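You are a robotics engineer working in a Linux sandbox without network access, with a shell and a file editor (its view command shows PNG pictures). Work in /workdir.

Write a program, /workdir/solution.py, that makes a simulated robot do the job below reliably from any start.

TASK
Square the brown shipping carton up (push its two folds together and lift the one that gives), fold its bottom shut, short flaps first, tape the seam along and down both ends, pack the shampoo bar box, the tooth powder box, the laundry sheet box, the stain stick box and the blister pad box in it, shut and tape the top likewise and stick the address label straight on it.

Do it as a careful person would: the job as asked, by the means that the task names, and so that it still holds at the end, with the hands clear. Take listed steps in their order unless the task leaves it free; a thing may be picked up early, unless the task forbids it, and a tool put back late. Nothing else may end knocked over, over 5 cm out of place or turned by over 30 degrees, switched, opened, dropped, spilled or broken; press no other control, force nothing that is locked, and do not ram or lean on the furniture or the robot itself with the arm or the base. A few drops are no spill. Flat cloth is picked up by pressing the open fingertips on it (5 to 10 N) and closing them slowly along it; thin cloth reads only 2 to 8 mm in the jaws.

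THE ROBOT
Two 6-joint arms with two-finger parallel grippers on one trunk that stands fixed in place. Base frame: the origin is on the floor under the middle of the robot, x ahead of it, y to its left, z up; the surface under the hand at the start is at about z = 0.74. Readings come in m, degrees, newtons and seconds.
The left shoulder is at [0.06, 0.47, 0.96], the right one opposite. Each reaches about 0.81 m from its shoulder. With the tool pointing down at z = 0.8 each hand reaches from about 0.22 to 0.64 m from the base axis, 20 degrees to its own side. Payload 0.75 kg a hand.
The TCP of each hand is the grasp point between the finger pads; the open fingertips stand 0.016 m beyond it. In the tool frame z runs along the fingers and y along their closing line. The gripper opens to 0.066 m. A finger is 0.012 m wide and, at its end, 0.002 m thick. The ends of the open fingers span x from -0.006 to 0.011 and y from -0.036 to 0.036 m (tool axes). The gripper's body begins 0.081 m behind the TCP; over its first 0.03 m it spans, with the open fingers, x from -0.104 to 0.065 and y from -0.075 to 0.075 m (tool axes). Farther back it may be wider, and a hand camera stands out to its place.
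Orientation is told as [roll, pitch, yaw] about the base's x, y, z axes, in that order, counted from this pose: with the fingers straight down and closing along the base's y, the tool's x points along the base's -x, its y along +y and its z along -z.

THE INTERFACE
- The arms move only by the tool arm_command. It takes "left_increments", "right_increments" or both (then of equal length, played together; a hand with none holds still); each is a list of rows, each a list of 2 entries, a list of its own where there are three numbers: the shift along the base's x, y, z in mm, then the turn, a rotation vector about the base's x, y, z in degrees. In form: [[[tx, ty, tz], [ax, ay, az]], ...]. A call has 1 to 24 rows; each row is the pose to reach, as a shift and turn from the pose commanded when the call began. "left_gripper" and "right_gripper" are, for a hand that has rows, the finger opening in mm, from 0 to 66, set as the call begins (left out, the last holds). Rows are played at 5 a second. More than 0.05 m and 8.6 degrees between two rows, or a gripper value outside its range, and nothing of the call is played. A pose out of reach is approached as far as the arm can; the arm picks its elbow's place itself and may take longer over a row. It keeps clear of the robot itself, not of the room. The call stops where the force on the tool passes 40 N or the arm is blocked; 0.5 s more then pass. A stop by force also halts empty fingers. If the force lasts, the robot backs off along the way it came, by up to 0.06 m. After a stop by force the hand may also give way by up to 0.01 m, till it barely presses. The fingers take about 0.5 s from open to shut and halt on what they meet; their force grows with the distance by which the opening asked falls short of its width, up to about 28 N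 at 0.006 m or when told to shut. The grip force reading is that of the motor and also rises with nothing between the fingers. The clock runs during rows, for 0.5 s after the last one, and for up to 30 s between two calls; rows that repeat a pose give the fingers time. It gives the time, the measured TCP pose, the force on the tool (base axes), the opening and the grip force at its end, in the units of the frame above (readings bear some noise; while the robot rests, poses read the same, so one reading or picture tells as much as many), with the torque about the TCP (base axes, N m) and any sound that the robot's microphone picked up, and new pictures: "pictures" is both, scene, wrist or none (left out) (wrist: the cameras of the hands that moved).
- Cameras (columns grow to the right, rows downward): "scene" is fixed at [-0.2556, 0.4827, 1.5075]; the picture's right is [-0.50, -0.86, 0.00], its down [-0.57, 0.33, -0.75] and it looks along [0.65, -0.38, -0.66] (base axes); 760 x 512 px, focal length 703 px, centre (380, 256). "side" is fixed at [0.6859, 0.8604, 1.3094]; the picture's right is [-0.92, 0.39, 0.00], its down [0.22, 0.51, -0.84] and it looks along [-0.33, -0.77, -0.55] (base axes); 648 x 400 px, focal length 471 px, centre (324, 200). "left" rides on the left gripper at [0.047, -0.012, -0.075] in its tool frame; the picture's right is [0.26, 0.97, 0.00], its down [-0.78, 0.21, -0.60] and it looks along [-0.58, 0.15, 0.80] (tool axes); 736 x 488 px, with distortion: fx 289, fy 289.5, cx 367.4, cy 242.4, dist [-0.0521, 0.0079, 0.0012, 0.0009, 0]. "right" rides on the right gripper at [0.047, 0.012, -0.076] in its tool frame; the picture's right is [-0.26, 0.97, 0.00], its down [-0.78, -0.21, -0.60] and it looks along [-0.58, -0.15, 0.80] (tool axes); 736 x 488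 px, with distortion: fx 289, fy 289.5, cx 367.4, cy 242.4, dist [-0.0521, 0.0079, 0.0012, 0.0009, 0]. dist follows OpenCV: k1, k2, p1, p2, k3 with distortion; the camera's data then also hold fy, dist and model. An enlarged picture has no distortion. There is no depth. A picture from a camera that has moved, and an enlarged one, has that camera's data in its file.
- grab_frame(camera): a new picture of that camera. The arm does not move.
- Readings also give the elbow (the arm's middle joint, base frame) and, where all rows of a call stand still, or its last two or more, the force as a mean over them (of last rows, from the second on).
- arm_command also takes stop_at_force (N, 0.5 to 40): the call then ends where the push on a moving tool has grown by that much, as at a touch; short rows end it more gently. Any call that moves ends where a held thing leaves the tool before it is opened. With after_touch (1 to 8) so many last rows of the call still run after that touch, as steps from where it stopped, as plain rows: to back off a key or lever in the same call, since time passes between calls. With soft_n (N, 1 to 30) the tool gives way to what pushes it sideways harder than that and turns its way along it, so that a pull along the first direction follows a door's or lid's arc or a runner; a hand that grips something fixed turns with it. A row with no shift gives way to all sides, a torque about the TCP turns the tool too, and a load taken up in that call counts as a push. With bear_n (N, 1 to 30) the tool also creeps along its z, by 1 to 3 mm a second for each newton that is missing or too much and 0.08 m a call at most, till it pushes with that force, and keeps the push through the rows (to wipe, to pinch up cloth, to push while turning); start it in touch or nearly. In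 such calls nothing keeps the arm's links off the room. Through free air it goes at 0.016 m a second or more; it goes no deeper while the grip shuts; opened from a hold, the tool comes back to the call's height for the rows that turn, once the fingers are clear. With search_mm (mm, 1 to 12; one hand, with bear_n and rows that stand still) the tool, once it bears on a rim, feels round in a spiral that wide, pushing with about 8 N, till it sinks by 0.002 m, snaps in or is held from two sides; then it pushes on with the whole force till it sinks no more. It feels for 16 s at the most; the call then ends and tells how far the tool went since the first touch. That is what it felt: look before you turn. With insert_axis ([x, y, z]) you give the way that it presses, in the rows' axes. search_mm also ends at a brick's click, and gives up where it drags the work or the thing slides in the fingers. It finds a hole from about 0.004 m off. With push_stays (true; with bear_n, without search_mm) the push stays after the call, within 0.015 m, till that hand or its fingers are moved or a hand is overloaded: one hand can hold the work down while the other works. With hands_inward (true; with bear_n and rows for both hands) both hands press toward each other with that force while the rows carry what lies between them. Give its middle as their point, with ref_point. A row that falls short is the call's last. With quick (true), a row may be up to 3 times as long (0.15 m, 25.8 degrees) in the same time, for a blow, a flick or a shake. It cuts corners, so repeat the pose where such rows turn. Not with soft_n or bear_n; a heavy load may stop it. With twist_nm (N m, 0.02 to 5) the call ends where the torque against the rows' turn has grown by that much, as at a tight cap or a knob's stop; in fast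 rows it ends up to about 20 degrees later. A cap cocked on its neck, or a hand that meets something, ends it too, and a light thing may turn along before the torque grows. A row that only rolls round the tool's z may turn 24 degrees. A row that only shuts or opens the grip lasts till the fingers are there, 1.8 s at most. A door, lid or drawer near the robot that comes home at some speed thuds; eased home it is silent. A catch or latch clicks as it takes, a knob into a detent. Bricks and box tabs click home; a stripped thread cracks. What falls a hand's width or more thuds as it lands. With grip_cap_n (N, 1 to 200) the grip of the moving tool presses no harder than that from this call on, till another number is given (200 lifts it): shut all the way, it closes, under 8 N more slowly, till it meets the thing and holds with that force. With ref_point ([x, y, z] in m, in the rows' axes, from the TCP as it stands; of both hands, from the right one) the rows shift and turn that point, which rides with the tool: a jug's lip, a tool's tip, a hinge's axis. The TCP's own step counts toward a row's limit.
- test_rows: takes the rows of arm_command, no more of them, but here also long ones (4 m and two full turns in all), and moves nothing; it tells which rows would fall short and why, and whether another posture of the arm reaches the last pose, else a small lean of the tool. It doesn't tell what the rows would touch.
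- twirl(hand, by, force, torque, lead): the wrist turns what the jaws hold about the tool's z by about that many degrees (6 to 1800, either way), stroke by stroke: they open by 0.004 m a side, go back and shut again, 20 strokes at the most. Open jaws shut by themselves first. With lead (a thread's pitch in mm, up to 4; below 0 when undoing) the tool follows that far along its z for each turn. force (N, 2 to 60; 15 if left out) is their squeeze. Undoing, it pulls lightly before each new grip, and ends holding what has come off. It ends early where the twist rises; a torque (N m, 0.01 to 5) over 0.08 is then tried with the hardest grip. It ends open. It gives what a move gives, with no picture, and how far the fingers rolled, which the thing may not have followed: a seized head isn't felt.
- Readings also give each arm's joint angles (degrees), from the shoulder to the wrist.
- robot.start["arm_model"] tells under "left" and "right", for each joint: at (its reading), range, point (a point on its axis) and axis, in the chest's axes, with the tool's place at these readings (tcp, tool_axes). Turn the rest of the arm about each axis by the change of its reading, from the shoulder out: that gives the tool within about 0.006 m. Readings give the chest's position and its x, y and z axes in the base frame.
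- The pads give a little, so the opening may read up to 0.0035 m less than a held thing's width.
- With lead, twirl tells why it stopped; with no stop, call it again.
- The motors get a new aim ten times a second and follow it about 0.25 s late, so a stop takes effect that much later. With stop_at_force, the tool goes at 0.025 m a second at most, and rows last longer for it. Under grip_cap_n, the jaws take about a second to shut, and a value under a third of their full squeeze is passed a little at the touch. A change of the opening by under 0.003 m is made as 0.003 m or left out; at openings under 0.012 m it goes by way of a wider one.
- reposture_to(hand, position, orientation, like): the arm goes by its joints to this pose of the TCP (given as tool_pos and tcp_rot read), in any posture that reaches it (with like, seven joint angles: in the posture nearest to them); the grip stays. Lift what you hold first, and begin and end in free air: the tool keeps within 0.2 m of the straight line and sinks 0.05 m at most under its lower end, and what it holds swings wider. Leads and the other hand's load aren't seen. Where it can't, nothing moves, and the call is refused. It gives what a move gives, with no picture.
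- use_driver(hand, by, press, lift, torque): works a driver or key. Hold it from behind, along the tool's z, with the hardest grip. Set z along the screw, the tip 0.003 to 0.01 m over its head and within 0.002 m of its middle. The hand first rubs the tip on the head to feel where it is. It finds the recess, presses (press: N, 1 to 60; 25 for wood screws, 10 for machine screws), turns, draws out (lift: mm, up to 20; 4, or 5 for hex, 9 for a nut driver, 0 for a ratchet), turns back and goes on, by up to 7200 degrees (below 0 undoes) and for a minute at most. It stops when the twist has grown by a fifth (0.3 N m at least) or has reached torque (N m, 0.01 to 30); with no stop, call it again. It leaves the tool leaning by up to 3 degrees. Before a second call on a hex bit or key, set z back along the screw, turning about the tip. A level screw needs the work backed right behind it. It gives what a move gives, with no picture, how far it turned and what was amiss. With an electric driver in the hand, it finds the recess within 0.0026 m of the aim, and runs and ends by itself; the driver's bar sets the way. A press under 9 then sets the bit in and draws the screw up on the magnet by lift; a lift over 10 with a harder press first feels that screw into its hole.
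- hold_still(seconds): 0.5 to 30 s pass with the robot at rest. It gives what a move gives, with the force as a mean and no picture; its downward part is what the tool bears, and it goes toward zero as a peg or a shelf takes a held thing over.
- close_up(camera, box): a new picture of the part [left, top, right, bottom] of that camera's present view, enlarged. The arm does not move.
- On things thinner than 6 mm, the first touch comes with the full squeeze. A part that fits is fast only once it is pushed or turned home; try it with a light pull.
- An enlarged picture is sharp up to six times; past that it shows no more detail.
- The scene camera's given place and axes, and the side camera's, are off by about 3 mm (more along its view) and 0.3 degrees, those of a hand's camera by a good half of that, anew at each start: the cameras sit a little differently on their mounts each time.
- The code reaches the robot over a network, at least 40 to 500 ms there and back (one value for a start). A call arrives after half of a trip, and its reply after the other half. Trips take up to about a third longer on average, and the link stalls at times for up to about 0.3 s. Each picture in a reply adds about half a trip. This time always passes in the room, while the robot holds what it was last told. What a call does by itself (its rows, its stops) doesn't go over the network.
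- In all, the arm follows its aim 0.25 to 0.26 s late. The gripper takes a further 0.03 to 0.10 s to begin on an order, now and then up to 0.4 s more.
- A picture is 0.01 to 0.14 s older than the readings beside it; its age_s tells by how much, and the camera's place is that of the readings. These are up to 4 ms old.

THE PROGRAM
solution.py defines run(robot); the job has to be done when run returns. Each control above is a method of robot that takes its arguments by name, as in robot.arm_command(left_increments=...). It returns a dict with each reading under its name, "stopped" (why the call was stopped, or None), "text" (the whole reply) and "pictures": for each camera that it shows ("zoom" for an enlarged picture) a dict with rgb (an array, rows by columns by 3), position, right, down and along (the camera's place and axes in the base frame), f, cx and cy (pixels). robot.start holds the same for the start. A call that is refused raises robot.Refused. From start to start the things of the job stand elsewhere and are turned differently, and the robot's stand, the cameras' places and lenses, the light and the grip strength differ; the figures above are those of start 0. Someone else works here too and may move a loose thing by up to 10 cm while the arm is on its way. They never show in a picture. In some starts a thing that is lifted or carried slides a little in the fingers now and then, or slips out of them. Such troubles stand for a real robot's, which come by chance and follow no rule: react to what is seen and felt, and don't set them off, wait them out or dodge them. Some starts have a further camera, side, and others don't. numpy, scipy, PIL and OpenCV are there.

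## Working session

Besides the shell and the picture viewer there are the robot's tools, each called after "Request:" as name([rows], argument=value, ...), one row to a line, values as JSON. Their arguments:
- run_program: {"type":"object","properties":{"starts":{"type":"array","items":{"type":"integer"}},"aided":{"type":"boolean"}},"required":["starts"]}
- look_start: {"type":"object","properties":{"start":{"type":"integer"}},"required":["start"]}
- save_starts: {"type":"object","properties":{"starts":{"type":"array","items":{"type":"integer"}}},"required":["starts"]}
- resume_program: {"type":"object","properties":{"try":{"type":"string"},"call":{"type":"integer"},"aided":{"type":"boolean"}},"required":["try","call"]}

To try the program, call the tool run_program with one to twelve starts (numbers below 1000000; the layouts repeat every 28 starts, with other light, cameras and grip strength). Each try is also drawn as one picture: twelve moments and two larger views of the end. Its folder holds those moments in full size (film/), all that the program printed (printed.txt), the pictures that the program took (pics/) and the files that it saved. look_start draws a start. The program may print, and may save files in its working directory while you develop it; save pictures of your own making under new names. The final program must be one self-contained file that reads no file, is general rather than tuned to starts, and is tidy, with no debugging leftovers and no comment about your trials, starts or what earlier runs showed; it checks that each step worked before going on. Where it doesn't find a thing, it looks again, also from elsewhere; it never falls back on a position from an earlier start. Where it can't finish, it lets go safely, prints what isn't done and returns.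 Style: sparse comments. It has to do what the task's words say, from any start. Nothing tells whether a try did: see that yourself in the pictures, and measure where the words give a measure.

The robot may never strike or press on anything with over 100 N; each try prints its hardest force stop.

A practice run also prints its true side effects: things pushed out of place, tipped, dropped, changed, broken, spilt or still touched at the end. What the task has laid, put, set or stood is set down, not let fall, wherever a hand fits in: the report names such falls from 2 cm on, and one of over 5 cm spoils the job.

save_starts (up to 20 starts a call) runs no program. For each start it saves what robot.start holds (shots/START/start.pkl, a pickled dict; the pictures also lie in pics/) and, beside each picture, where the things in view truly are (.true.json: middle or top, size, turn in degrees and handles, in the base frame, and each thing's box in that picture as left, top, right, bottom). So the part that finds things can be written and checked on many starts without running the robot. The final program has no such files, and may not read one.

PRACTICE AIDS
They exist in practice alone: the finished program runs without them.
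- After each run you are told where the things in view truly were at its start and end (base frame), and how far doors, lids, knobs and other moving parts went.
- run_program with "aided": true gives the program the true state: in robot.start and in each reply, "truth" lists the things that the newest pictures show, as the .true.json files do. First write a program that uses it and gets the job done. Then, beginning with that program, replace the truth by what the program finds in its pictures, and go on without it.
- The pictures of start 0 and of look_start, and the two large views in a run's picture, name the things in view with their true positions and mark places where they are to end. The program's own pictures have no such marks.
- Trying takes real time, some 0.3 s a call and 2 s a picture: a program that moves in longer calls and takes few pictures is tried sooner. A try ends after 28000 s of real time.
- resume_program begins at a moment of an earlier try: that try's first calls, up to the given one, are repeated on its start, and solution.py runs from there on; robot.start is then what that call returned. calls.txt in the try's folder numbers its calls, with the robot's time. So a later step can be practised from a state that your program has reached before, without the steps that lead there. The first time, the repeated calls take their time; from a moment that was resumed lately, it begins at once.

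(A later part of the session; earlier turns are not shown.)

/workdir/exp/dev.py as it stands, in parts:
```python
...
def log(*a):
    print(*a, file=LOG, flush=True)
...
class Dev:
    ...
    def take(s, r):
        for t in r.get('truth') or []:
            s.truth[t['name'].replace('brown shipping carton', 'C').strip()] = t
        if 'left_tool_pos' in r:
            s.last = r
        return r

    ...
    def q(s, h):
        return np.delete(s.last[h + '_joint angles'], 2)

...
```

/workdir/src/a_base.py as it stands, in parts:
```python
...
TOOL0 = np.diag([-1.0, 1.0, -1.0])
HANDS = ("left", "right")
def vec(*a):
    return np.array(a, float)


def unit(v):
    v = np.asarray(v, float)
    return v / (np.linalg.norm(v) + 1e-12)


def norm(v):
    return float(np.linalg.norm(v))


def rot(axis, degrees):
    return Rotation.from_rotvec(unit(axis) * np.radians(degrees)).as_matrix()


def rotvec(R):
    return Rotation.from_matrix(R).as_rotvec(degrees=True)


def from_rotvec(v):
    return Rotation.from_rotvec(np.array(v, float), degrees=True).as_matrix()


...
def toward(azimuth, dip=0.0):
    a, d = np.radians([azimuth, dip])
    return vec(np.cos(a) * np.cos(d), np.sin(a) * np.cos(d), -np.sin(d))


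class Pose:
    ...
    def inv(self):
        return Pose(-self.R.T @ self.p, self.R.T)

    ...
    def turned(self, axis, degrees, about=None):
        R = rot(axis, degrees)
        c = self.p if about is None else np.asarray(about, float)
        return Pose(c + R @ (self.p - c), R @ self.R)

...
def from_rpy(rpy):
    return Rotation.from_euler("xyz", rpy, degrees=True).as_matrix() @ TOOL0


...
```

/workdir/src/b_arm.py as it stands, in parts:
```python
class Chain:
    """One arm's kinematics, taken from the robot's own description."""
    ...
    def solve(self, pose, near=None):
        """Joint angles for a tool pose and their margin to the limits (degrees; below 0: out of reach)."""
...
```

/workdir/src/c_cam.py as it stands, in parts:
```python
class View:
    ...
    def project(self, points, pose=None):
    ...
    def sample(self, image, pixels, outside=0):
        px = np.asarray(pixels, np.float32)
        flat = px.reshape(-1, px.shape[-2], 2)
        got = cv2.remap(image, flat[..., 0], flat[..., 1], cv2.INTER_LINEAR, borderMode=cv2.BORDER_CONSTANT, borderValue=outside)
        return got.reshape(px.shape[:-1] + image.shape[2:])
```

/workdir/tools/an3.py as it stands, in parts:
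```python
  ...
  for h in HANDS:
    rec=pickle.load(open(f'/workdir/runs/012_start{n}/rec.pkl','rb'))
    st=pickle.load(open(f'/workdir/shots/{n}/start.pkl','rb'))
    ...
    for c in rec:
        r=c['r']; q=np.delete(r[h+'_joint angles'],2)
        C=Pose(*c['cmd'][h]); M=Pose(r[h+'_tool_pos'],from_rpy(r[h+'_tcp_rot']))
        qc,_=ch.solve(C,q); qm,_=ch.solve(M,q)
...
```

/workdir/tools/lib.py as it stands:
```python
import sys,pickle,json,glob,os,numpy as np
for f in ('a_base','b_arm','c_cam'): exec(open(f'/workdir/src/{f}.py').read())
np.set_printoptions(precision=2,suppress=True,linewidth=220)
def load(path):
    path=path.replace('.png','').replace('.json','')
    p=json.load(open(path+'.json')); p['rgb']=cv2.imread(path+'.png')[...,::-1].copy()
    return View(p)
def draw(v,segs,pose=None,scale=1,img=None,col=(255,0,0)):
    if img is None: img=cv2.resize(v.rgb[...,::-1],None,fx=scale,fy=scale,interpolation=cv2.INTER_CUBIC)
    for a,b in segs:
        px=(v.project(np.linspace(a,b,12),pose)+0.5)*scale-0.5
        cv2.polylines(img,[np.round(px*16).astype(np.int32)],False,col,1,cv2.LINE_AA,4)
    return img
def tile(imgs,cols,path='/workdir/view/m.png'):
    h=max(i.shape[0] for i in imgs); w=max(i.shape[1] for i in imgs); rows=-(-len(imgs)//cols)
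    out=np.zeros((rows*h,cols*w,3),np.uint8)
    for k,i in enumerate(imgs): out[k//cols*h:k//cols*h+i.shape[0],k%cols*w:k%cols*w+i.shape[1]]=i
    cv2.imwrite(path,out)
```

View /workdir/view/m.png

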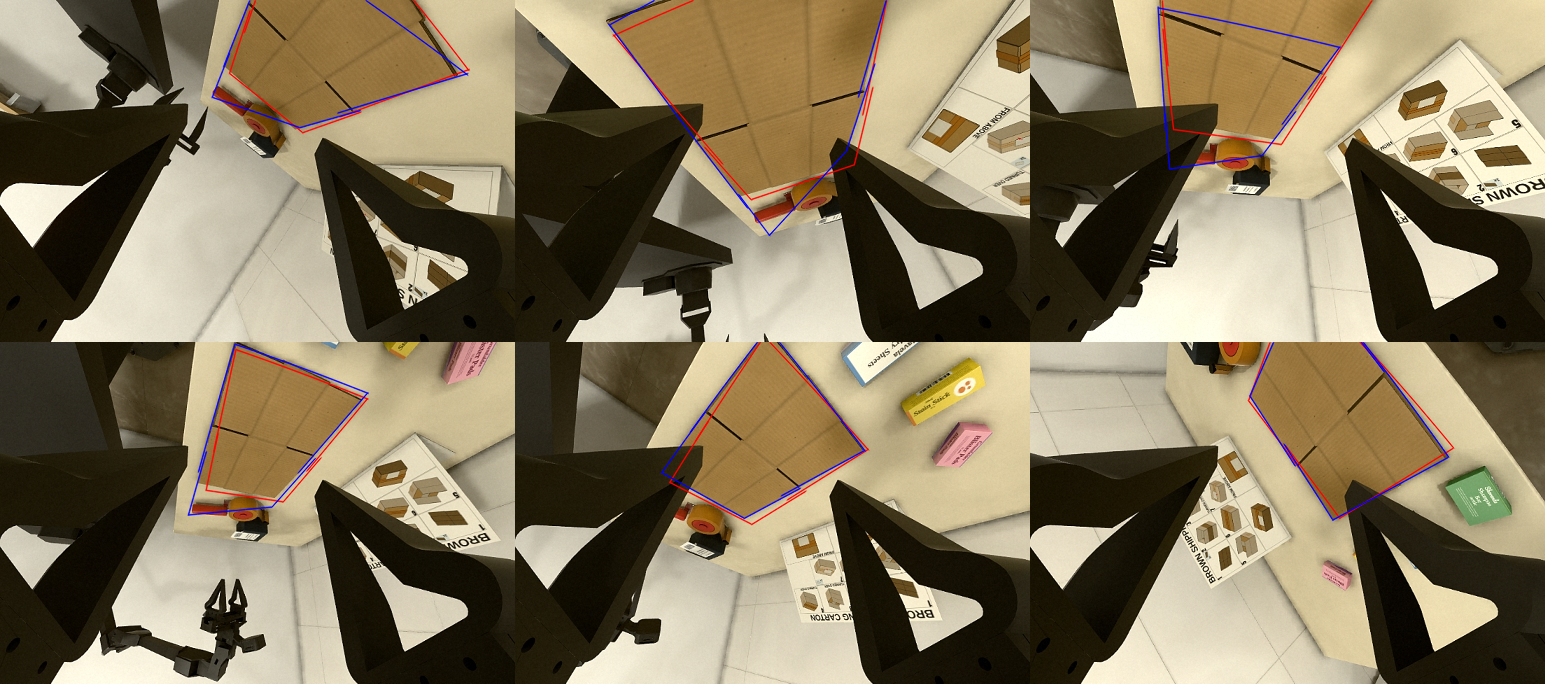

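```bash
cd /workdir; cat > tools/an4.py <<'E'
exec(open('/workdir/tools/lib.py').read())
def outline(c,yaw):
    e=toward(yaw); a=np.cross(Z,e); P=lambda u,w,z: vec(c[0],c[1],0.74)+u*e+w*a+z*Z
    S=[]
    for s in(1,-1):
        S+=[(P(-0.12,s*0.137,0.002),P(0.12,s*0.137,0.002),s*a),(P(0.05,s*0.137,0.012),P(0.288,s*0.137,0.012),s*a)]
    S+=[(P(-0.12,-0.137,0.004),P(-0.12,0.137,0.004),-e),(P(0.288,-0.137,0.011),P(0.288,0.137,0.011),e)]
    return S,P(0.08,0,0)
def chroma(v):
    f=cv2.GaussianBlur(v.rgb.astype(np.float32),(0,0),0.7)+4
    return np.dstack([np.log(f[...,0]/f[...,2]),np.log(f[...,0]/f[...,1]),f.mean(2)])
def edges(v,pose,S,mid,R):
    ch=v.ch; pts=np.concatenate([np.linspace(a,b,24)[1:-1] for a,b,n in S]); tang=np.concatenate([[unit(b-a)]*22 for a,b,n in S]); out=np.concatenate([[n]*22 for a,b,n in S])
    ins=v.sample(ch,v.project(0.5*pts+0.5*mid,pose)[None])[0]; ref=np.median(ins[ins[:,2]>50],0)
    px=v.project(pts,pose); t=v.project(pts+tang*1e-3,pose)-px; t/=np.linalg.norm(t,axis=1)[:,None]+1e-9; n=np.c_[t[:,1],-t[:,0]]
    n*=np.sign(((v.project(pts+out*1e-3,pose)-px)*n).sum(1))[:,None]
    s=np.arange(-R-3,R+3.1,0.5); prof=v.sample(ch,px[:,None]+s[None,:,None]*n[:,None])
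    c,b=prof[...,0],prof[...,2]
    g=(c[:,:-8]-c[:,8:]); ok=(b[:,:-8]>50)&(b[:,8:]>70)&(b[:,8:]>b[:,:-8]*0.9)&(abs(c[:,:-8]-ref[0])<0.25)&(abs(prof[:,:-8,1]-ref[1])<0.08)
    g=np.where(ok,g,0); k=g.argmax(1); good=g.max(1)>0.22
    w=np.maximum(g-0.7*g.max(1)[:,None],0)*(abs(np.arange(g.shape[1])-k[:,None])<6)
    d=(w*s[4:-4]).sum(1)/(w.sum(1)+1e-9); tgt=px+d[:,None]*n
    return pts[good],tgt[good],n[good]
def fit(v,S,mid):
    pose=v.pose
    for R in (40,25,12,6,4):
        pts,tgt,n=edges(v,pose,S,mid,R)
        mk=lambda x:Pose(v.pose.p+x[:3]/1000,from_rotvec(x[3:])@v.pose.R)
        f=lambda x:np.r_[((v.project(pts,mk(x))-tgt)*n).sum(1),x[:3]*0.02*R,x[3:]*0.1]
        r=least_squares(f,np.r_[(pose.p-v.pose.p)*1000,rotvec(pose.R@v.pose.R.T)],loss='cauchy',f_scale=max(0.7,R/5)); pose=mk(r.x)
    return pose,r.x,np.median(abs(r.fun)),(pts,tgt,n)
OUT={}
for n in (11,9,22):
    rec=pickle.load(open(f'/workdir/runs/012_start{n}/rec.pkl','rb'))
    C=[t for t in rec[0]['r']['truth'] if t['name']=='brown shipping carton'][0]; S,mid=outline(C['centre'],C['yaw'])
    for h in HANDS:
        fs=sorted(glob.glob(f'/workdir/runs/012_start{n}/pics/*_{h}.png'))[1:]; L=[]
        for f,c in zip(fs,rec[::3]):
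            v=load(f); v.ch=chroma(v); pose,x,med,E_=fit(v,S,mid); r=c['r']; T=Pose(r[h+'_tool_pos'],from_rpy(r[h+'_tcp_rot']))
            Tt=pose@v.pose.inv()@T; q=np.delete(r[h+'_joint angles'],2)
            L.append(dict(f=f,q=q,T=(T.p,T.R),E=E_,med=med,dp=Tt.p-T.p,dr=x[3:]))
        OUT[n,h]=L
        print(n,h,'med',np.round([l['med'] for l in L],1)); print('  rot',np.round([l['dr'] for l in L],1).T); print('  pos',np.round([l['dp']*1000 for l in L]).T)
pickle.dump(OUT,open('/tmp/an4.pkl','wb'))
E
python3 tools/an4.py
```

```text
11 left med [0.3 0.3 0.2 0.3 0.2 0.3 0.3 0.2 0.2 0.3 0.1 0.2]
  rot [[-0.1 -1.7 -2.5 -1.8 -1.7 -2.4 -1.8 -2.2 -1.9 -0.4 -1.  -1.4]
 [ 1.3  0.6 -0.7 -0.  -0.8  1.4  0.8  0.4  1.1 -0.   0.7 -0.5]
 [ 3.3  3.9  3.1  3.5  3.7  2.9  3.6  3.7  3.7  4.2  3.7  3.4]]
  pos [[ 0.  1. -5. -0. -4. -0.  0. -1. -2.  0.  2. -0.]
 [-1. -0.  5. -1. -1.  6. -1. -0.  4. -4.  3. -2.]
 [ 0. -0. -3. -1. -5. -3. -1. -0. -3. -0. -1. -3.]]
11 right med [0.2 0.4 0.3 0.2 0.4 0.2 0.3 0.3 0.4 0.3 0.4 0.3]
  rot [[-1.9 -2.  -1.4 -1.7 -2.  -2.1 -1.2 -2.1 -1.7 -2.4 -2.5 -0.8]
 [-1.  -1.4  0.6 -0.9 -0.4 -1.6 -1.4 -0.6  0.2 -0.3  0.1 -0.5]
 [-0.6 -0.9  1.1 -1.5 -0.2 -1.3 -0.7 -0.3  0.5 -1.1 -0.2  0.4]]
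  pos [[ 1.  0. -3. -1. -4.  0. -1. -1. -5. -3.  1.  1.]
 [ 1. 11.  5.  2.  4.  7. 10.  4.  5. 15. 10.  2.]
 [-0. -1. -2. -1. -3.  0. -1. -1. -3. -5.  4.  1.]]
9 left med [0.3 0.2 0.4 0.4 0.3 0.6 0.3 0.3 0.2 0.4 0.4 0.3]
  rot [[-2.7 -3.2 -4.6 -3.1 -2.5 -3.2 -3.3 -3.4 -4.5 -3.5 -2.8 -2.6]
 [ 0.2  1.3  1.3  0.7  1.9  1.6  1.2  1.   0.3  0.5  1.8  1.6]
 [ 2.9  3.3  1.7  2.4  2.3  3.2  2.8  3.   1.9  2.7  3.8  1.7]]
  pos [[ 3.  4.  4. -1.  3. -4.  4.  3.  2.  5. -1.  5.]
 [ 5.  5. 13. -0.  1.  2.  1.  8. 23.  3.  3. -3.]
 [ 9.  5. -3.  9. 10.  1.  4.  5.  5.  4.  2.  4.]]
9 right med [0.2 0.3 0.2 0.4 0.5 0.5 0.3 0.5 0.3 0.4 0.4 0.4]
  rot [[-3.4 -4.2 -4.1 -5.  -4.7 -4.6 -5.  -4.4 -4.6 -5.1 -5.2 -5.8]
 [-2.1 -3.2 -1.1 -3.6 -2.4 -0.8 -3.  -1.9 -2.9 -2.2 -1.4 -3.3]
 [ 5.4  3.7  6.2  1.8  5.8  5.6  5.   4.2  3.6  3.2  3.   3.9]]
  pos [[ 5.  4. -7. -9. -3. -5. -1.  8.  4. -0. -4. -3.]
 [-7. -3.  4.  8. 12. 10. 11.  4.  2.  8.  9. 14.]
 [-5. -3. -8. -7. -8. -5.  0. -6. -6. -6. -6. -4.]]
22 left med [0.3 0.3 0.4 0.2 0.3 0.3 0.3 0.3 0.3 0.1 0.2 0.2]
  rot [[ 3.3  1.3  2.   2.2  2.8  1.2  1.4  1.8  2.2  2.7  0.1  0.2]
 [-0.4 -1.7 -1.9 -2.4 -1.4 -3.  -1.6 -2.2 -1.5 -1.  -2.2 -2.6]
 [ 0.7  0.4  1.   1.6  0.8  0.7  0.5  0.8  1.4  1.6  0.5  0.7]]
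  pos [[ -4.  -4.  -1.  -5.   2.  -5.  -3.  -4.  -4.  -4.  -6.  -7.]
 [ -5.  -3. -10.  -3.  -3.  -5.  -4.  -0.  -2.   3.   5.   2.]
 [-16. -14.  -9.  -4.  -4.  -4. -12. -12.  -7.  -9.  -7.  -7.]]
22 right med [0.1 0.2 0.2 0.3 0.4 0.2 0.2 0.3 0.3 0.3 0.4 0.3]
  rot [[ 0.7  1.9  0.9  1.1  0.2 -0.4  3.2  0.4  0.6  0.5  0.   0.9]
 [ 1.2  1.7  3.6  2.5  3.5  2.6  2.1  0.3  1.2  0.1  1.4 -0. ]
 [-5.4 -4.7 -3.4 -5.2 -3.3 -4.4 -4.3 -4.9 -5.  -5.6 -5.3 -4.9]]
  pos [[ 4.  2.  6.  8.  5.  6.  3.  4. -2. -3.  3.  2.]
 [-4. -4. -8.  2.  3. -6. -4.  9.  2.  8.  5.  7.]
 [ 4.  5.  1. -2.  2.  2.  5.  5.  5.  4.  1.  2.]]
```

```bash
cd /workdir; cat > tools/an5.py <<'E'
exec(open('/workdir/tools/lib.py').read())
OUT=pickle.load(open('/tmp/an4.pkl','rb'))
def frames(ch,q):
    T=Pose(vec(0,0,0)); out=[]
    for k in range(6):
        out.append((T@ch.point[k],T.R@ch.axis[k]))
        T=T@Pose(vec(0,0,0)).turned(ch.axis[k],q[k]-ch.at[k],ch.point[k])
    return out,T@ch.tool
def grav(ch,q):
    f,T=frames(ch,q)
    pts=[(1,(f[1][0]+f[2][0])/2,0.8),(2,(f[2][0]+f[4][0])/2,0.9),(5,T@vec(-0.015,0,-0.12),0.8)]
    return np.array([sum(m*9.8*np.cross(p-f[k][0],-Z)@f[k][1] for l,p,m in pts if l>=k) for k in range(6)])
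for (n,h),L in OUT.items():
    st=pickle.load(open(f'/workdir/shots/{n}/start.pkl','rb')); ch=Chain(st['arm_model'][h],vec(0,0,.96))
    for l in L:
        l['v']=load(l['f']); l['T']=Pose(*l['T']); l['M']=l['T'].inv()@l['v'].pose
        f,T=frames(ch,l['q']); l['Jw']=np.array([a for p,a in f]).T; l['Jv']=np.array([np.cross(a,T.p-p) for p,a in f]).T; l['g']=grav(ch,l['q'])
    def run(name,npar,err,prior):
        def f(x):
            res=[]
            for l in L:
                dp,dr=err(x[6:],l); T=Pose(l['T'].p+dp/1000,from_rotvec(dr)@l['T'].R)
                cam=T@Pose(l['M'].p+x[:3]/1000,from_rotvec(x[3:6])@l['M'].R)
                pts,tgt,nn=l['E']; res.append(((l['v'].project(pts,cam)-tgt)*nn).sum(1))
            return np.r_[np.concatenate(res),x[:3]*1.0,x[3:6]*10,x[6:]*prior]
        r=least_squares(f,np.zeros(6+npar),loss='soft_l1',f_scale=1.0)
        print('  %-8s med %.2f p90 %.2f'%(name,np.median(abs(r.fun)),np.percentile(abs(r.fun),90)),'cam',np.round(r.x[:6],1),np.round(r.x[6:],1))
    print(n,h)
    run('const',6,lambda x,l:(x[:3],x[3:6]),0.01)
    run('joint',12,lambda x,l:(x[:3]+l['Jv']@np.radians(x[6:])*1000,x[3:6]+l['Jw']@x[6:]),0.05)
    run('jointR',12,lambda x,l:(x[:3],x[3:6]+l['Jw']@x[6:]),0.05)
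    run('j+g',16,lambda x,l:(x[:3]+l['Jv']@np.radians(x[6:12]+np.r_[0,x[12:],0]*l['g'])*1000,x[3:6]+l['Jw']@(x[6:12]+np.r_[0,x[12:],0]*l['g'])),0.05)
E
python3 tools/an5.py
```

```text
11 left
  const    med 0.82 p90 2.73 cam [-1.8  0.1 -5.4 -0.2 -0.1 -2.5] [ 0.8 -2.3 -7.3 -1.3 -0.2  1.2]
  joint    med 0.48 p90 2.47 cam [-1.3  0.2  0.6 -0.3 -0.1 -0. ] [-1.2  2.  -1.7 -0.  -0.5 -0.2 -0.1 -0.2  0.5  1.  -0.9  3.4]
  jointR   med 0.50 p90 2.55 cam [-1.9  0.1  0.  -0.4 -0.1  0. ] [-0.3  0.3 -1.9  0.2 -0.3  0.  -0.   0.1  0.1  1.3 -0.9  3.2]
  j+g      med 0.46 p90 2.37 cam [-1.7  0.2 -0.5 -0.3 -0.1  0. ] [ 4.   0.9 -5.2  0.  -0.4 -0.2 -0.1 -1.9  1.2  1.2 -1.   3.4  0.1  0.1  0.4 -0.2]
11 right
  const    med 1.16 p90 3.72 cam [ 3.2  1.9 -1.  -0.3 -0.9  4.1] [-0.9  7.7 -2.1 -3.3 -2.3  3.3]
  joint    med 0.59 p90 2.61 cam [ 1.8 -0.6 -2.1 -0.2 -0.3  0. ] [ 1.  10.7  9.9 -1.  -1.   1.2 -0.   0.8  0.4 -1.3 -0.1  2.1]
  jointR   med 0.70 p90 2.84 cam [ 2.7 -0.4 -2.5 -0.1 -0.5  0. ] [ 1.6  7.3 -2.7 -0.3 -1.1  0.7  0.7  0.7  0.7 -2.  -0.1  2.5]
  j+g      med 0.56 p90 2.64 cam [ 2.4 -1.1 -2.  -0.2 -0.4  0. ] [ 7.  10.9 10.9 -0.9 -1.1  0.4  0.5 -0.2  1.5 -1.1 -0.1  1.8  0.1 -0.1  1.3 -0.4]
9 left
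  const    med 1.46 p90 3.84 cam [ 0.8 -2.2 -7.3 -0.6  0.6  1.4] [ 1.8  0.4 -2.9 -4.   2.1  4.1]
  joint    med 0.57 p90 2.56 cam [ 0.1  0.2 -2.9 -0.3  0.3  0. ] [-3.7  2.3 -0.8 -0.4 -0.1 -0.2 -1.4  0.1  0.1  3.3 -0.5  0.7]
  jointR   med 0.74 p90 2.43 cam [ 1.2 -1.  -5.  -0.4  0.3 -0. ] [ 1.   0.7 -0.  -0.2  0.   0.8 -0.8 -0.1 -0.1  3.8 -0.2 -0.1]
  j+g      med 0.58 p90 2.39 cam [ 1.  -0.  -1.2 -0.3  0.2  0. ] [ 2.1  0.1 -6.8  0.1  0.1 -0.2 -1.6 -2.2  3.1  3.9 -0.   0.5  0.1 -0.6  0.8  0.5]
9 right
  const    med 2.21 p90 5.75 cam [ 2.9  5.7 11.8  0.7 -1.7  4.7] [-10.1  11.4   6.6  -7.4  -4.9   8.4]
  joint    med 0.70 p90 2.51 cam [-0.7 -1.8  1.  -0.1 -0.2  0. ] [-0.7 15.1  4.7 -1.2 -0.9  1.3  0.7  0.4  0.4 -4.1  0.3 -1.4]
  jointR   med 0.78 p90 2.62 cam [ 1.   0.3  4.4  0.2 -0.3  0. ] [-1.3  9.  -1.8  0.6 -1.   1.5  1.4  1.1  1.1 -6.  -0.2 -0.2]
  j+g      med 0.72 p90 2.48 cam [-1.2 -1.3  0.7 -0.1 -0.1  0. ] [ 2.3 15.1  2.5 -1.1 -0.7  1.2  0.9 -0.5  0.7 -4.3  0.3 -1.4  0.1  0.1 -0.3  0. ]
22 left
  const    med 1.10 p90 3.29 cam [ 0.5 -3.7  1.9 -0.1 -0.2 -4.1] [-12.3  -3.5  -5.1   2.3  -5.4  -2.5]
  joint    med 0.56 p90 2.04 cam [-0.3 -1.6 -2.1 -0.2 -0.   0. ] [-8.4 -3.2 -4.2 -0.2 -0.8  0.3  1.   0.8 -0.5 -2.9 -1.2  1.9]
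  jointR   med 0.74 p90 2.13 cam [-0.2 -0.5  0.6 -0.1 -0.1  0. ] [-7.7 -3.3 -7.8  0.2 -1.  -0.8  0.8 -0.2 -0.2 -3.1 -1.6  2.9]
  j+g      med 0.54 p90 2.06 cam [-0.2 -1.9 -2.  -0.2 -0.   0. ] [-7.5 -3.2 -4.6 -0.1 -1.   0.3  1.   0.5 -0.8 -2.6 -1.2  2.   0.   0.1  0.4 -0.2]
22 right
  const    med 0.97 p90 2.79 cam [ 3.4  0.8 -6.5 -0.3 -0.2  3.5] [-1.4 12.3 -1.6  0.3 -0.2 -1.8]
  joint    med 0.59 p90 2.19 cam [ 0.4  0.2 -2.7  0.   0.1  0. ] [-2.   2.6 -2.2 -0.2  0.4 -0.6  0.3  0.2 -0.9  0.5 -0.4  4.8]
  jointR   med 0.62 p90 2.27 cam [-0.1 -1.8 -1.9 -0.2  0.2  0. ] [-0.4  6.5  2.1 -0.8  0.5 -0.1 -0.1 -0.5 -0.5  1.1 -0.5  4.8]
  j+g      med 0.58 p90 2.15 cam [-0.  -0.  -0.  -0.   0.1  0. ] [ 1.   2.7  1.1 -0.1  0.  -0.2  0.2 -0.4 -0.1  1.  -0.4  5.   0.  -0.   1.5  0.6]
```

```bash
cd /workdir; python3 - <<'E'
import cv2,numpy as np
a=cv2.imread('runs/011_start11/pics/019_zoom.png'); b=cv2.imread('runs/011_start11/pics/010_right.png'); c=cv2.imread('runs/012_start11/pics/039_left.png'); d=cv2.imread('runs/012_start9/pics/001_right.png')
o=np.zeros((1000,1500,3),np.uint8)
for k,i in enumerate((a,b,c,d)):
    i=i[:500,:750]; o[k//2*500:k//2*500+i.shape[0],k%2*750:k%2*750+i.shape[1]]=i
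cv2.imwrite('view/m.png',o)
E
```

```text
(no output)
```

View /workdir/view/m.png

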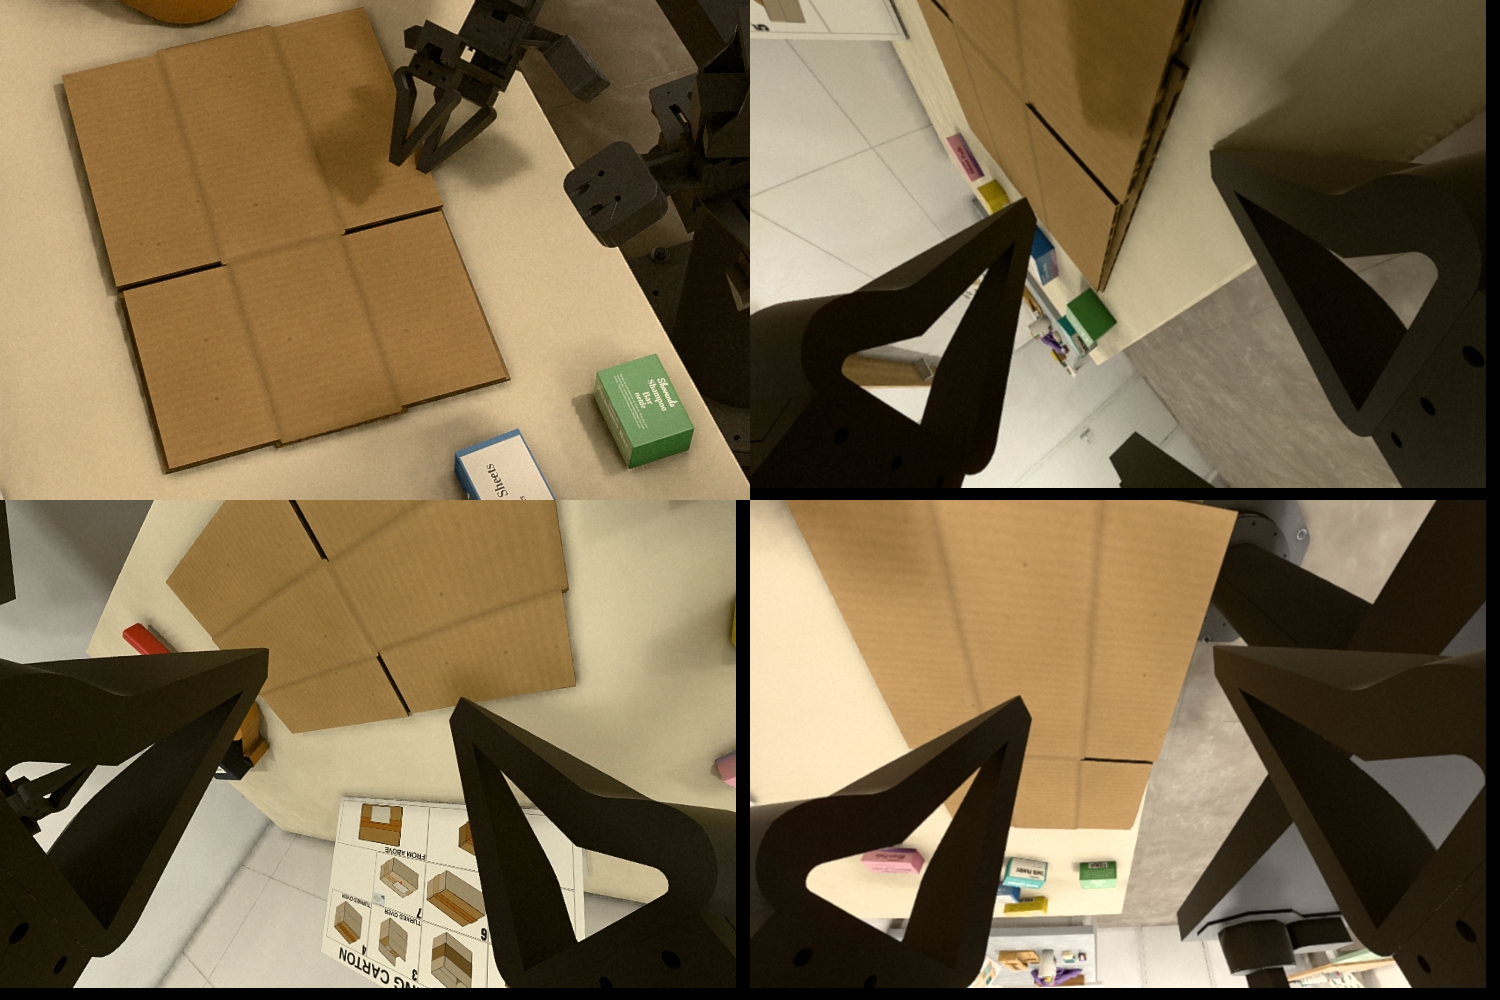

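```bash
cd /workdir; cat > tools/an6.py <<'E'
exec(open('/workdir/tools/lib.py').read())
def top_edges(g):
    ins,tl,ts,zz=g
    z=lambda u:zz+0.0059*np.clip((u+0.12)/0.17,0,1)
    P=lambda u,w:vec(u,w,z(u)); S=[]
    for s in(1,-1):
        S+=[(P(-0.12+ins,s*ts),P(0.05-ins,s*ts),s*Y,8),(P(0.05+ins,s*tl),P(0.29-ins,s*tl),s*Y,14),
            (P(-0.12+ins,s*0.055),P(-0.12+ins,s*ts),-X,5),(P(0.29-ins,s*0.055),P(0.29-ins,s*tl),X,5),
            (P(0.05-ins,s*0.055),P(0.05-ins,s*ts),X,4),(P(0.05+ins,s*0.055),P(0.05+ins,s*tl),-X,4)]
    S+=[(P(-0.12,-0.045),P(-0.12,0.045),-X,5),(P(0.29,-0.045),P(0.29,0.045),X,5)]
    pts=np.concatenate([np.linspace(a,b,k+2)[1:-1] for a,b,n,k in S]); tang=np.concatenate([[unit(b-a)]*k for a,b,n,k in S]); out=np.concatenate([[n]*k for a,b,n,k in S])
    return pts,tang,out
G0=vec(0.003,0.137,0.133,0.0072)
def feat(v):
    f=np.log(cv2.GaussianBlur(v.rgb.astype(np.float32),(0,0),0.6)+6)
    return np.dstack([f[...,0]-f[...,2],f[...,0]-f[...,1],f.mean(2)])
def edges(v,pose,C,R):
    pts,tang,out=top_edges(G0); pts=C@pts; tang=tang@C.R.T; out=out@C.R.T
    ins=v.sample(v.ch,v.project(0.6*pts+0.4*(C@vec(.08,0,.01)),pose)[None])[0]; ref=np.median(ins[ins[:,2]>4],0)
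    px=v.project(pts,pose); t=v.project(pts+tang*1e-3,pose)-px; t/=np.linalg.norm(t,axis=1)[:,None]+1e-9; n=np.c_[t[:,1],-t[:,0]]
    n*=np.sign(((v.project(pts+out*1e-3,pose)-px)*n).sum(1))[:,None]
    s=np.arange(-R-3,R+3.1,0.5); prof=np.mean([v.sample(v.ch,px[:,None]+s[None,:,None]*n[:,None]+k*t[:,None]) for k in(-1,0,1)],0)
    lin=np.exp(prof[...,2]-ref[2]); f=np.dstack([prof[...,0],lin])
    A=prof[:,:-6]; d=f[:,6:]-f[:,:-6]
    g=np.linalg.norm(d,axis=2); ok=(abs(A[...,0]-ref[0])<0.15)&(abs(A[...,1]-ref[1])<0.07)&(abs(A[...,2]-ref[2])<0.5)
    fine=np.linalg.norm(f[:,4:-2]-f[:,2:-4],axis=2)
    g=np.where(ok,g,0); g*=np.exp(-0.5*(s[3:-3]/R)**2); k=g.argmax(1); good=g.max(1)>0.2
    w=np.maximum(fine-0.3*fine[np.arange(len(k)),k][:,None],0)*(abs(np.arange(g.shape[1])-k[:,None])<=3)
    d=(w*s[3:-3]).sum(1)/(w.sum(1)+1e-9); tgt=px+d[:,None]*n
    far=v.sample(v.ch,(tgt+7*n)[None])[0]; good&=far[:,2]>3.9
    return np.nonzero(good)[0],tgt[good],n[good]
def frames(ch,q):
    T=Pose(vec(0,0,0)); out=[]
    for k in range(6):
        out.append((T@ch.point[k],T.R@ch.axis[k]))
        T=T@Pose(vec(0,0,0)).turned(ch.axis[k],q[k]-ch.at[k],ch.point[k])
    return out,T@ch.tool
def grav(ch,q):
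    f,T=frames(ch,q)
    pts=[(1,(f[1][0]+f[2][0])/2,0.8),(2,(f[2][0]+f[4][0])/2,0.9),(5,T@vec(-0.015,0,-0.12),0.8)]
    return np.array([sum(m*9.8*np.cross(p-f[k][0],-Z)@f[k][1] for l,p,m in pts if l>=k) for k in range(6)])
OUT=pickle.load(open('/tmp/an4.pkl','rb')); ims=[]; RES={}
for n in (11,9,22):
    rec=pickle.load(open(f'/workdir/runs/012_start{n}/rec.pkl','rb')); st=pickle.load(open(f'/workdir/shots/{n}/start.pkl','rb'))
    t=[t for t in rec[0]['r']['truth'] if t['name']=='brown shipping carton'][0]; C0=Pose([*t['centre'][:2],0.74],rot(Z,t['yaw']))
    L=[]
    for i,h in enumerate(HANDS):
        ch=Chain(st['arm_model'][h],vec(0,0,.96))
        for l in OUT[n,h]:
            l['i']=i; l['v']=v=load(l['f']); v.ch=feat(v); l['T']=Pose(*l['T']); l['M']=l['T'].inv()@v.pose
            f,T=frames(ch,l['q']); l['Jw']=np.array([a for p,a in f]).T; l['Jv']=np.array([np.cross(a,T.p-p) for p,a in f]).T; l['g']=grav(ch,l['q'])
            l['cam']=Pose(l['T'].p+l['dp'],from_rotvec(l['dr'])@l['T'].R)@l['M']; L.append(l)
    def run(name,pr):
        N=len(pr)
        def unpack(x,l):
            y=x[7+l['i']*N:7+(l['i']+1)*N]; dq=y[6:12]+np.r_[0,y[12:16],0]*l['g']
            T=Pose(l['T'].p+l['Jv']@np.radians(dq)+y[16:19]/1000,from_rotvec(l['Jw']@dq+y[19:22])@l['T'].R)
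            return T@Pose(l['M'].p+y[:3]/1000,from_rotvec(y[3:6])@l['M'].R)
        def f(x):
            C=Pose(C0.p+np.r_[x[:2]/1000,0],rot(Z,x[2])@C0.R); pts=C@top_edges(G0+x[3:7]/1000)[0]
            return np.r_[np.concatenate([((l['v'].project(pts[l['E'][0]],unpack(x,l))-l['E'][1])*l['E'][2]).sum(1) for l in L]),x[:3]*[3,3,3],x[3:7],x[7:]/np.r_[pr,pr]]
        r=least_squares(f,np.zeros(7+2*N),loss='soft_l1',f_scale=0.7,max_nfev=15)
        print('%s %-6s med %.2f p90 %.2f'%(n,name,np.median(abs(r.fun)),np.percentile(abs(r.fun),90)),np.round(r.x[:7],1))
        for i in(0,1): y=r.x[7+i*N:7+(i+1)*N]; print('     cam',np.round(y[:6],1),'dq',np.round(y[6:12],2),'k',np.round(y[12:16],2),np.round(y[16:],1))
        RES[n,name]=r.x
        return [unpack(r.x,l) for l in L]
    e=1e-3; cam=[1,1,1,.15,.15,.15]
    for l in L: l['E']=edges(l['v'],l['cam'],C0,5)
    cams=run('all',np.r_[cam,[5]*6,[1]*4,[5]*3,[1]*3])
    for l,c in zip(L,cams): l['E']=edges(l['v'],c,C0,3)
    if n==11:
        for l,c in list(zip(L,cams))[3::4]:
            im=l['v'].rgb[...,::-1].copy()
            for p in l['E'][1]: cv2.circle(im,tuple(np.round(p).astype(int)),1,(255,0,0),-1)
            ims.append(cv2.resize(im,None,fx=.7,fy=.7,interpolation=cv2.INTER_AREA))
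    run('all',np.r_[cam,[5]*6,[1]*4,[5]*3,[1]*3]); run('dq+k',np.r_[cam,[5]*6,[1]*4,[e]*6]); run('dq',np.r_[cam,[5]*6,[e]*4,[e]*6])
tile(ims,3); pickle.dump(RES,open('/tmp/an6.pkl','wb'))
E
time python3 tools/an6.py
```

```text
11 all    med 0.31 p90 1.28 [-0.3 -0.5  0.1 -0.4 -0.5  0.7 -0.7]
     cam [-0.6  0.5 -0.4 -0.2 -0.2 -1.4] dq [ 0.03  0.04  0.03  0.93 -0.92  1.86] k [ 0.02  0.06  0.2  -0.2 ] [ 0.   0.1  0.3  0.  -0.2  0. ]
     cam [ 0.2 -0.5 -0.9 -0.2 -0.2  1. ] dq [ 0.24  0.26  0.34 -1.47 -0.13  1.08] k [-0.02  0.01 -0.17  0.05] [ 0.6  0.8  0.5 -0.3 -0.7  0.8]
11 all    med 0.28 p90 1.13 [-0.4 -0.7  0.1 -0.3 -0.5  0.6 -0.8]
     cam [-0.5  0.4 -0.5 -0.2 -0.2 -1.4] dq [ 0.03  0.01  0.04  1.09 -0.93  2.01] k [ 0.02  0.08  0.34 -0.1 ] [ 0.1  0.2  0.2  0.1 -0.4 -0.1]
     cam [ 0.2 -0.4 -1.3 -0.2 -0.1  0.8] dq [ 0.21  0.2   0.36 -1.42 -0.14  1.25] k [-0.01  0.02 -0.15  0.03] [ 0.8  0.9  0.7 -0.3 -0.8  0.8]
11 dq+k   med 0.51 p90 1.84 [ 0.   0.  -0.4 -0.  -0.   0.1 -0. ]
     cam [-0.   0.1 -0.  -0.4 -0.2 -1.3] dq [-0.13  0.11 -0.04  0.83 -0.28  1.27] k [ 0.04 -0.1  -0.07  0.06] [-0. -0. -0. -0.  0.  0.]
     cam [ 0.   0.  -0.   0.  -0.   0.6] dq [ 0.23  0.01  0.14 -1.4  -0.08  0.62] k [-0.    0.04  0.12 -0.4 ] [-0.  0.  0.  0. -0. -0.]
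11 dq     med 0.34 p90 1.46 [ 0.   0.  -0.3 -0.1 -0.1  0.1 -0. ]
     cam [-0.   0.1 -0.  -0.3 -0.3 -1.5] dq [-0.06  0.08 -0.19  0.81 -0.52  1.5 ] k [ 0.02 -0.    0.    0.  ] [-0.  0. -0.  0.  0. -0.]
     cam [ 0.   0.  -0.  -0.1 -0.1  0.7] dq [ 0.33  0.04  0.17 -1.69 -0.11  0.77] k [ 0.  0. -0.  0.] [-0.  0.  0.  0. -0. -0.]
9 all    med 0.31 p90 1.10 [-0.5 -1.8 -0.2 -0.7 -0.1  1.  -0.6]
     cam [ 0.9 -0.6 -1.4 -0.4  0.1  0. ] dq [-0.94 -0.45  0.28  3.54 -0.4   0.4 ] k [0.04 0.03 1.07 0.14] [-0.2  0.8  0.3 -0.3 -0.   0.2]
     cam [-1.5 -0.9 -0.2 -0.1 -0.1  0.1] dq [ 1.27  0.28 -0.01 -4.42  0.43 -1.77] k [-0.    0.07  0.14 -0.48] [ 1.4  1.8  0.5 -0.2 -0.3  0.2]
9 all    med 0.29 p90 0.98 [-0.2 -1.7 -0.2 -0.7 -0.3  0.7 -0.3]
     cam [ 1.1 -0.2 -2.1 -0.4  0.1  0. ] dq [-0.81 -0.13 -0.34  3.56 -0.35  0.31] k [ 0.02  0.14  1.03 -0.14] [-0.4  1.2  0.1 -0.3 -0.   0.3]
     cam [-2.  -0.2  0.  -0.1 -0.   0.9] dq [ 1.15 -0.19  0.19 -4.41  0.38 -2.66] k [ 0.03  0.11  0.35 -0.43] [ 2.5  3.   0.7 -0.1 -0.2  0.2]
9 dq+k   med 0.91 p90 2.52 [ 0.  -0.1 -1.2 -0.1 -0.3  0.1 -0. ]
     cam [ 0.2 -0.1 -0.1 -0.2  0.1 -0.2] dq [-0.66 -0.26 -0.06  2.42 -0.16  0.27] k [-0.   -0.   -0.78  0.4 ] [-0.  0.  0. -0. -0. -0.]
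     cam [-0.1 -0.   0.   0.1 -0.2 -0.8] dq [ 0.96  0.2   0.37 -3.63  0.26 -0.79] k [ 0.05 -0.03  1.   -0.85] [-0.  0.  0.  0. -0.  0.]
9 dq     med 1.12 p90 2.84 [ 0.  -0.1 -1.1 -0.1 -0.3  0.1 -0. ]
     cam [ 0.2 -0.  -0.1 -0.3  0.1 -0.2] dq [-0.7  -0.33  0.04  2.7  -0.03  0.23] k [ 0.   -0.03 -0.    0.  ] [-0.  0.  0. -0.  0. -0.]
     cam [-0.1 -0.   0.   0.  -0.2 -0.8] dq [ 0.94  0.36  0.33 -3.84  0.12 -0.79] k [ 0.    0.01  0.   -0.  ] [ 0.   0.   0.   0.1 -0.   0. ]
22 all    med 0.29 p90 0.96 [-0.1  0.4 -0.4 -0.5 -0.4  0.8  0.3]
     cam [-0.2 -2.3 -0.5 -0.2 -0.1 -0. ] dq [ 1.49  0.13  0.25 -2.88 -1.53  1.6 ] k [ 0.04 -0.04  0.45  0.13] [-0.4 -1.5  0.1 -0.1 -0.2  0.4]
     cam [ 0.3  0.2 -0.6 -0.  -0.  -0.6] dq [-0.21 -1.01 -0.52  0.59 -0.73  5.33] k [0.09 0.18 0.97 0.41] [-1.6 -1.2 -0.7  0.6  0.6 -0.5]
22 all    med 0.28 p90 0.89 [ 0.1  0.4 -0.4 -0.5 -0.3  0.8  0.4]
     cam [-0.2 -2.2 -0.4 -0.2 -0.1  0. ] dq [ 1.48  0.04  0.25 -2.88 -1.58  1.64] k [ 0.04 -0.04  0.37  0.16] [-0.6 -1.3 -0.  -0.  -0.2  0.3]
     cam [ 0.3  0.1 -0.7 -0.  -0.  -0.5] dq [-0.21 -1.01 -0.58  0.6  -0.72  5.28] k [0.09 0.19 0.97 0.35] [-1.7 -1.3 -0.8  0.6  0.5 -0.5]
22 dq+k   med 0.79 p90 2.09 [ 0.1  0.1  0.7 -0.2  0.1  0.2  0.1]
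     cam [-0.2 -0.   0.1 -0.1 -0.  -0.7] dq [ 0.67  0.46 -0.   -1.88 -0.88  0.77] k [ 0.1  -0.18  0.88 -0.25] [-0. -0. -0.  0.  0.  0.]
     cam [ 0.1  0.  -0.1 -0.2  0.   2.1] dq [-0.2   0.03  0.18  0.75 -0.63  2.1 ] k [-0.07 -0.07  0.11  0.08] [-0. -0.  0.  0.  0.  0.]
22 dq     med 0.84 p90 2.41 [ 0.1  0.   0.8 -0.1  0.2  0.2  0.1]
     cam [-0.2 -0.   0.1 -0.1 -0.  -0.6] dq [ 0.73  0.44 -0.56 -2.14 -1.17  0.69] k [ 0.1   0.01  0.   -0.  ] [-0. -0. -0. -0.  0.  0.]
     cam [ 0.1  0.  -0.1 -0.2  0.   2. ] dq [-0.23 -0.12  0.14  0.75 -0.77  2.  ] k [-0.06 -0.    0.   -0.  ] [-0. -0.  0.  0.  0.  0.]
real	0m23.053s
user	0m36.553s
sys	0m0.683s
```

```bash
cd /workdir; cat > tools/an7.py <<'E'
exec(open('/workdir/tools/lib.py').read())
def frames(ch,q):
    T=Pose(vec(0,0,0)); out=[]
    for k in range(6):
        out.append((T@ch.point[k],T.R@ch.axis[k]))
        T=T@Pose(vec(0,0,0)).turned(ch.axis[k],q[k]-ch.at[k],ch.point[k])
    return out,T@ch.tool
A=[]
for n in (11,9,22):
  for h in HANDS:
    rec=pickle.load(open(f'/workdir/runs/012_start{n}/rec.pkl','rb')); st=pickle.load(open(f'/workdir/shots/{n}/start.pkl','rb'))
    ch=Chain(st['arm_model'][h],vec(0,0,.96)); O=[]; R0=from_rpy(st[h+'_tcp_rot']); fix=R0.T@TOOL0
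    for c in rec:
        r=c['r']; q=np.delete(r[h+'_joint angles'],2); M=Pose(r[h+'_tool_pos'],from_rpy(r[h+'_tcp_rot'])); qm,_=ch.solve(M,q)
        path=[ch.solve(Pose(p[0],p[1]@fix),q)[0] for p in c['rows'][h]]
        f,T=frames(ch,qm); J=np.array([np.r_[np.cross(a,T.p-p),a] for p,a in f]).T
        G=lambda l,p: np.array([9.8*np.cross(p-f[k][0],-Z)@f[k][1] if l>=k else 0 for k in range(6)])
        g=np.array([G(1,(f[1][0]+f[2][0])/2),G(2,(f[2][0]+f[4][0])/2),G(5,T@vec(0,0,-0.2)),G(5,T@vec(0,0,-0.1))-G(5,T@vec(0,0,-0.2)),G(5,T@vec(-0.1,0,-0.2))-G(5,T@vec(0,0,-0.2))])
        O.append(dict(qm=qm,path=path,J=J,Ji=np.linalg.inv(J),g=g))
    A.append((ch,O,st[h+'_tool_pos']))
def model(x,full=False):
    band,k,m,lb=x[:6],np.r_[0,x[6:11]],np.r_[0.8,0.9,0.8,x[11:13]],x[13:15]; res=[]; er=[]
    for i,(ch,O,p0) in enumerate(A):
        o=x[15+3*i:18+3*i]; z=ch.at.copy()
        for s in O:
            g=m@s['g']; b=abs(band)+np.r_[0,lb,0,0,0]*abs(g)
            for p in s['path']: z=np.clip(z,p-b,p+b)
            pred=z+k*g+np.degrees(s['Ji'][:,:3]@o/1000); e=s['J']@np.radians(pred-s['qm']); er.append(pred-s['qm']); res.append(np.r_[e[:3]*1000,np.degrees(e[3:])*4])
    return (np.array(res),np.array(er)) if full else np.r_[np.ravel(res),(x[11]-0.64)*5]
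x=least_squares(model,np.r_[.16,.68,.42,.2,.2,.17,.15,.15,.9,.5,.5,0.64,0.12,0,0,[0,0,5,0,0,10]*3],diff_step=1e-3).x
res,er=model(x,True); print(x[:6],x[6:11],x[11:15],x[15:].reshape(-1,3)); print([a[2] for a in A]); print(res.std(0)/[1,1,1,4,4,4],er.std(0),er.mean(0))
E
time python3 tools/an7.py
```

```text
[0.15 0.22 0.33 0.22 0.18 0.14] [ 0.15  0.14  0.62  0.35 -2.07] [ 0.8  -0.1   0.08  0.02] [[ 2.05 -0.43  4.14]
 [ 0.02  0.13 10.64]
 [ 1.45 -0.39  4.41]
 [ 0.27 -0.16  9.53]
 [ 0.59 -0.15  5.54]
 [-0.22 -0.86  8.35]]
[[0.3431, 0.3649, 0.9735], [0.3507, -0.0311, 1.0091], [0.3223, 0.3581, 1.0111], [0.2865, -0.0216, 1.0129], [0.3358, 0.2495, 1.0709], [0.2807, -0.0657, 1.0719]]
[0.71 0.65 0.84 0.21 0.19 0.26] [0.14 0.18 0.31 0.33 0.31 0.34] [ 0.06 -0.04  0.03 -0.12 -0.08  0.29]
real	0m3.626s
user	0m4.367s
sys	0m0.105s
```

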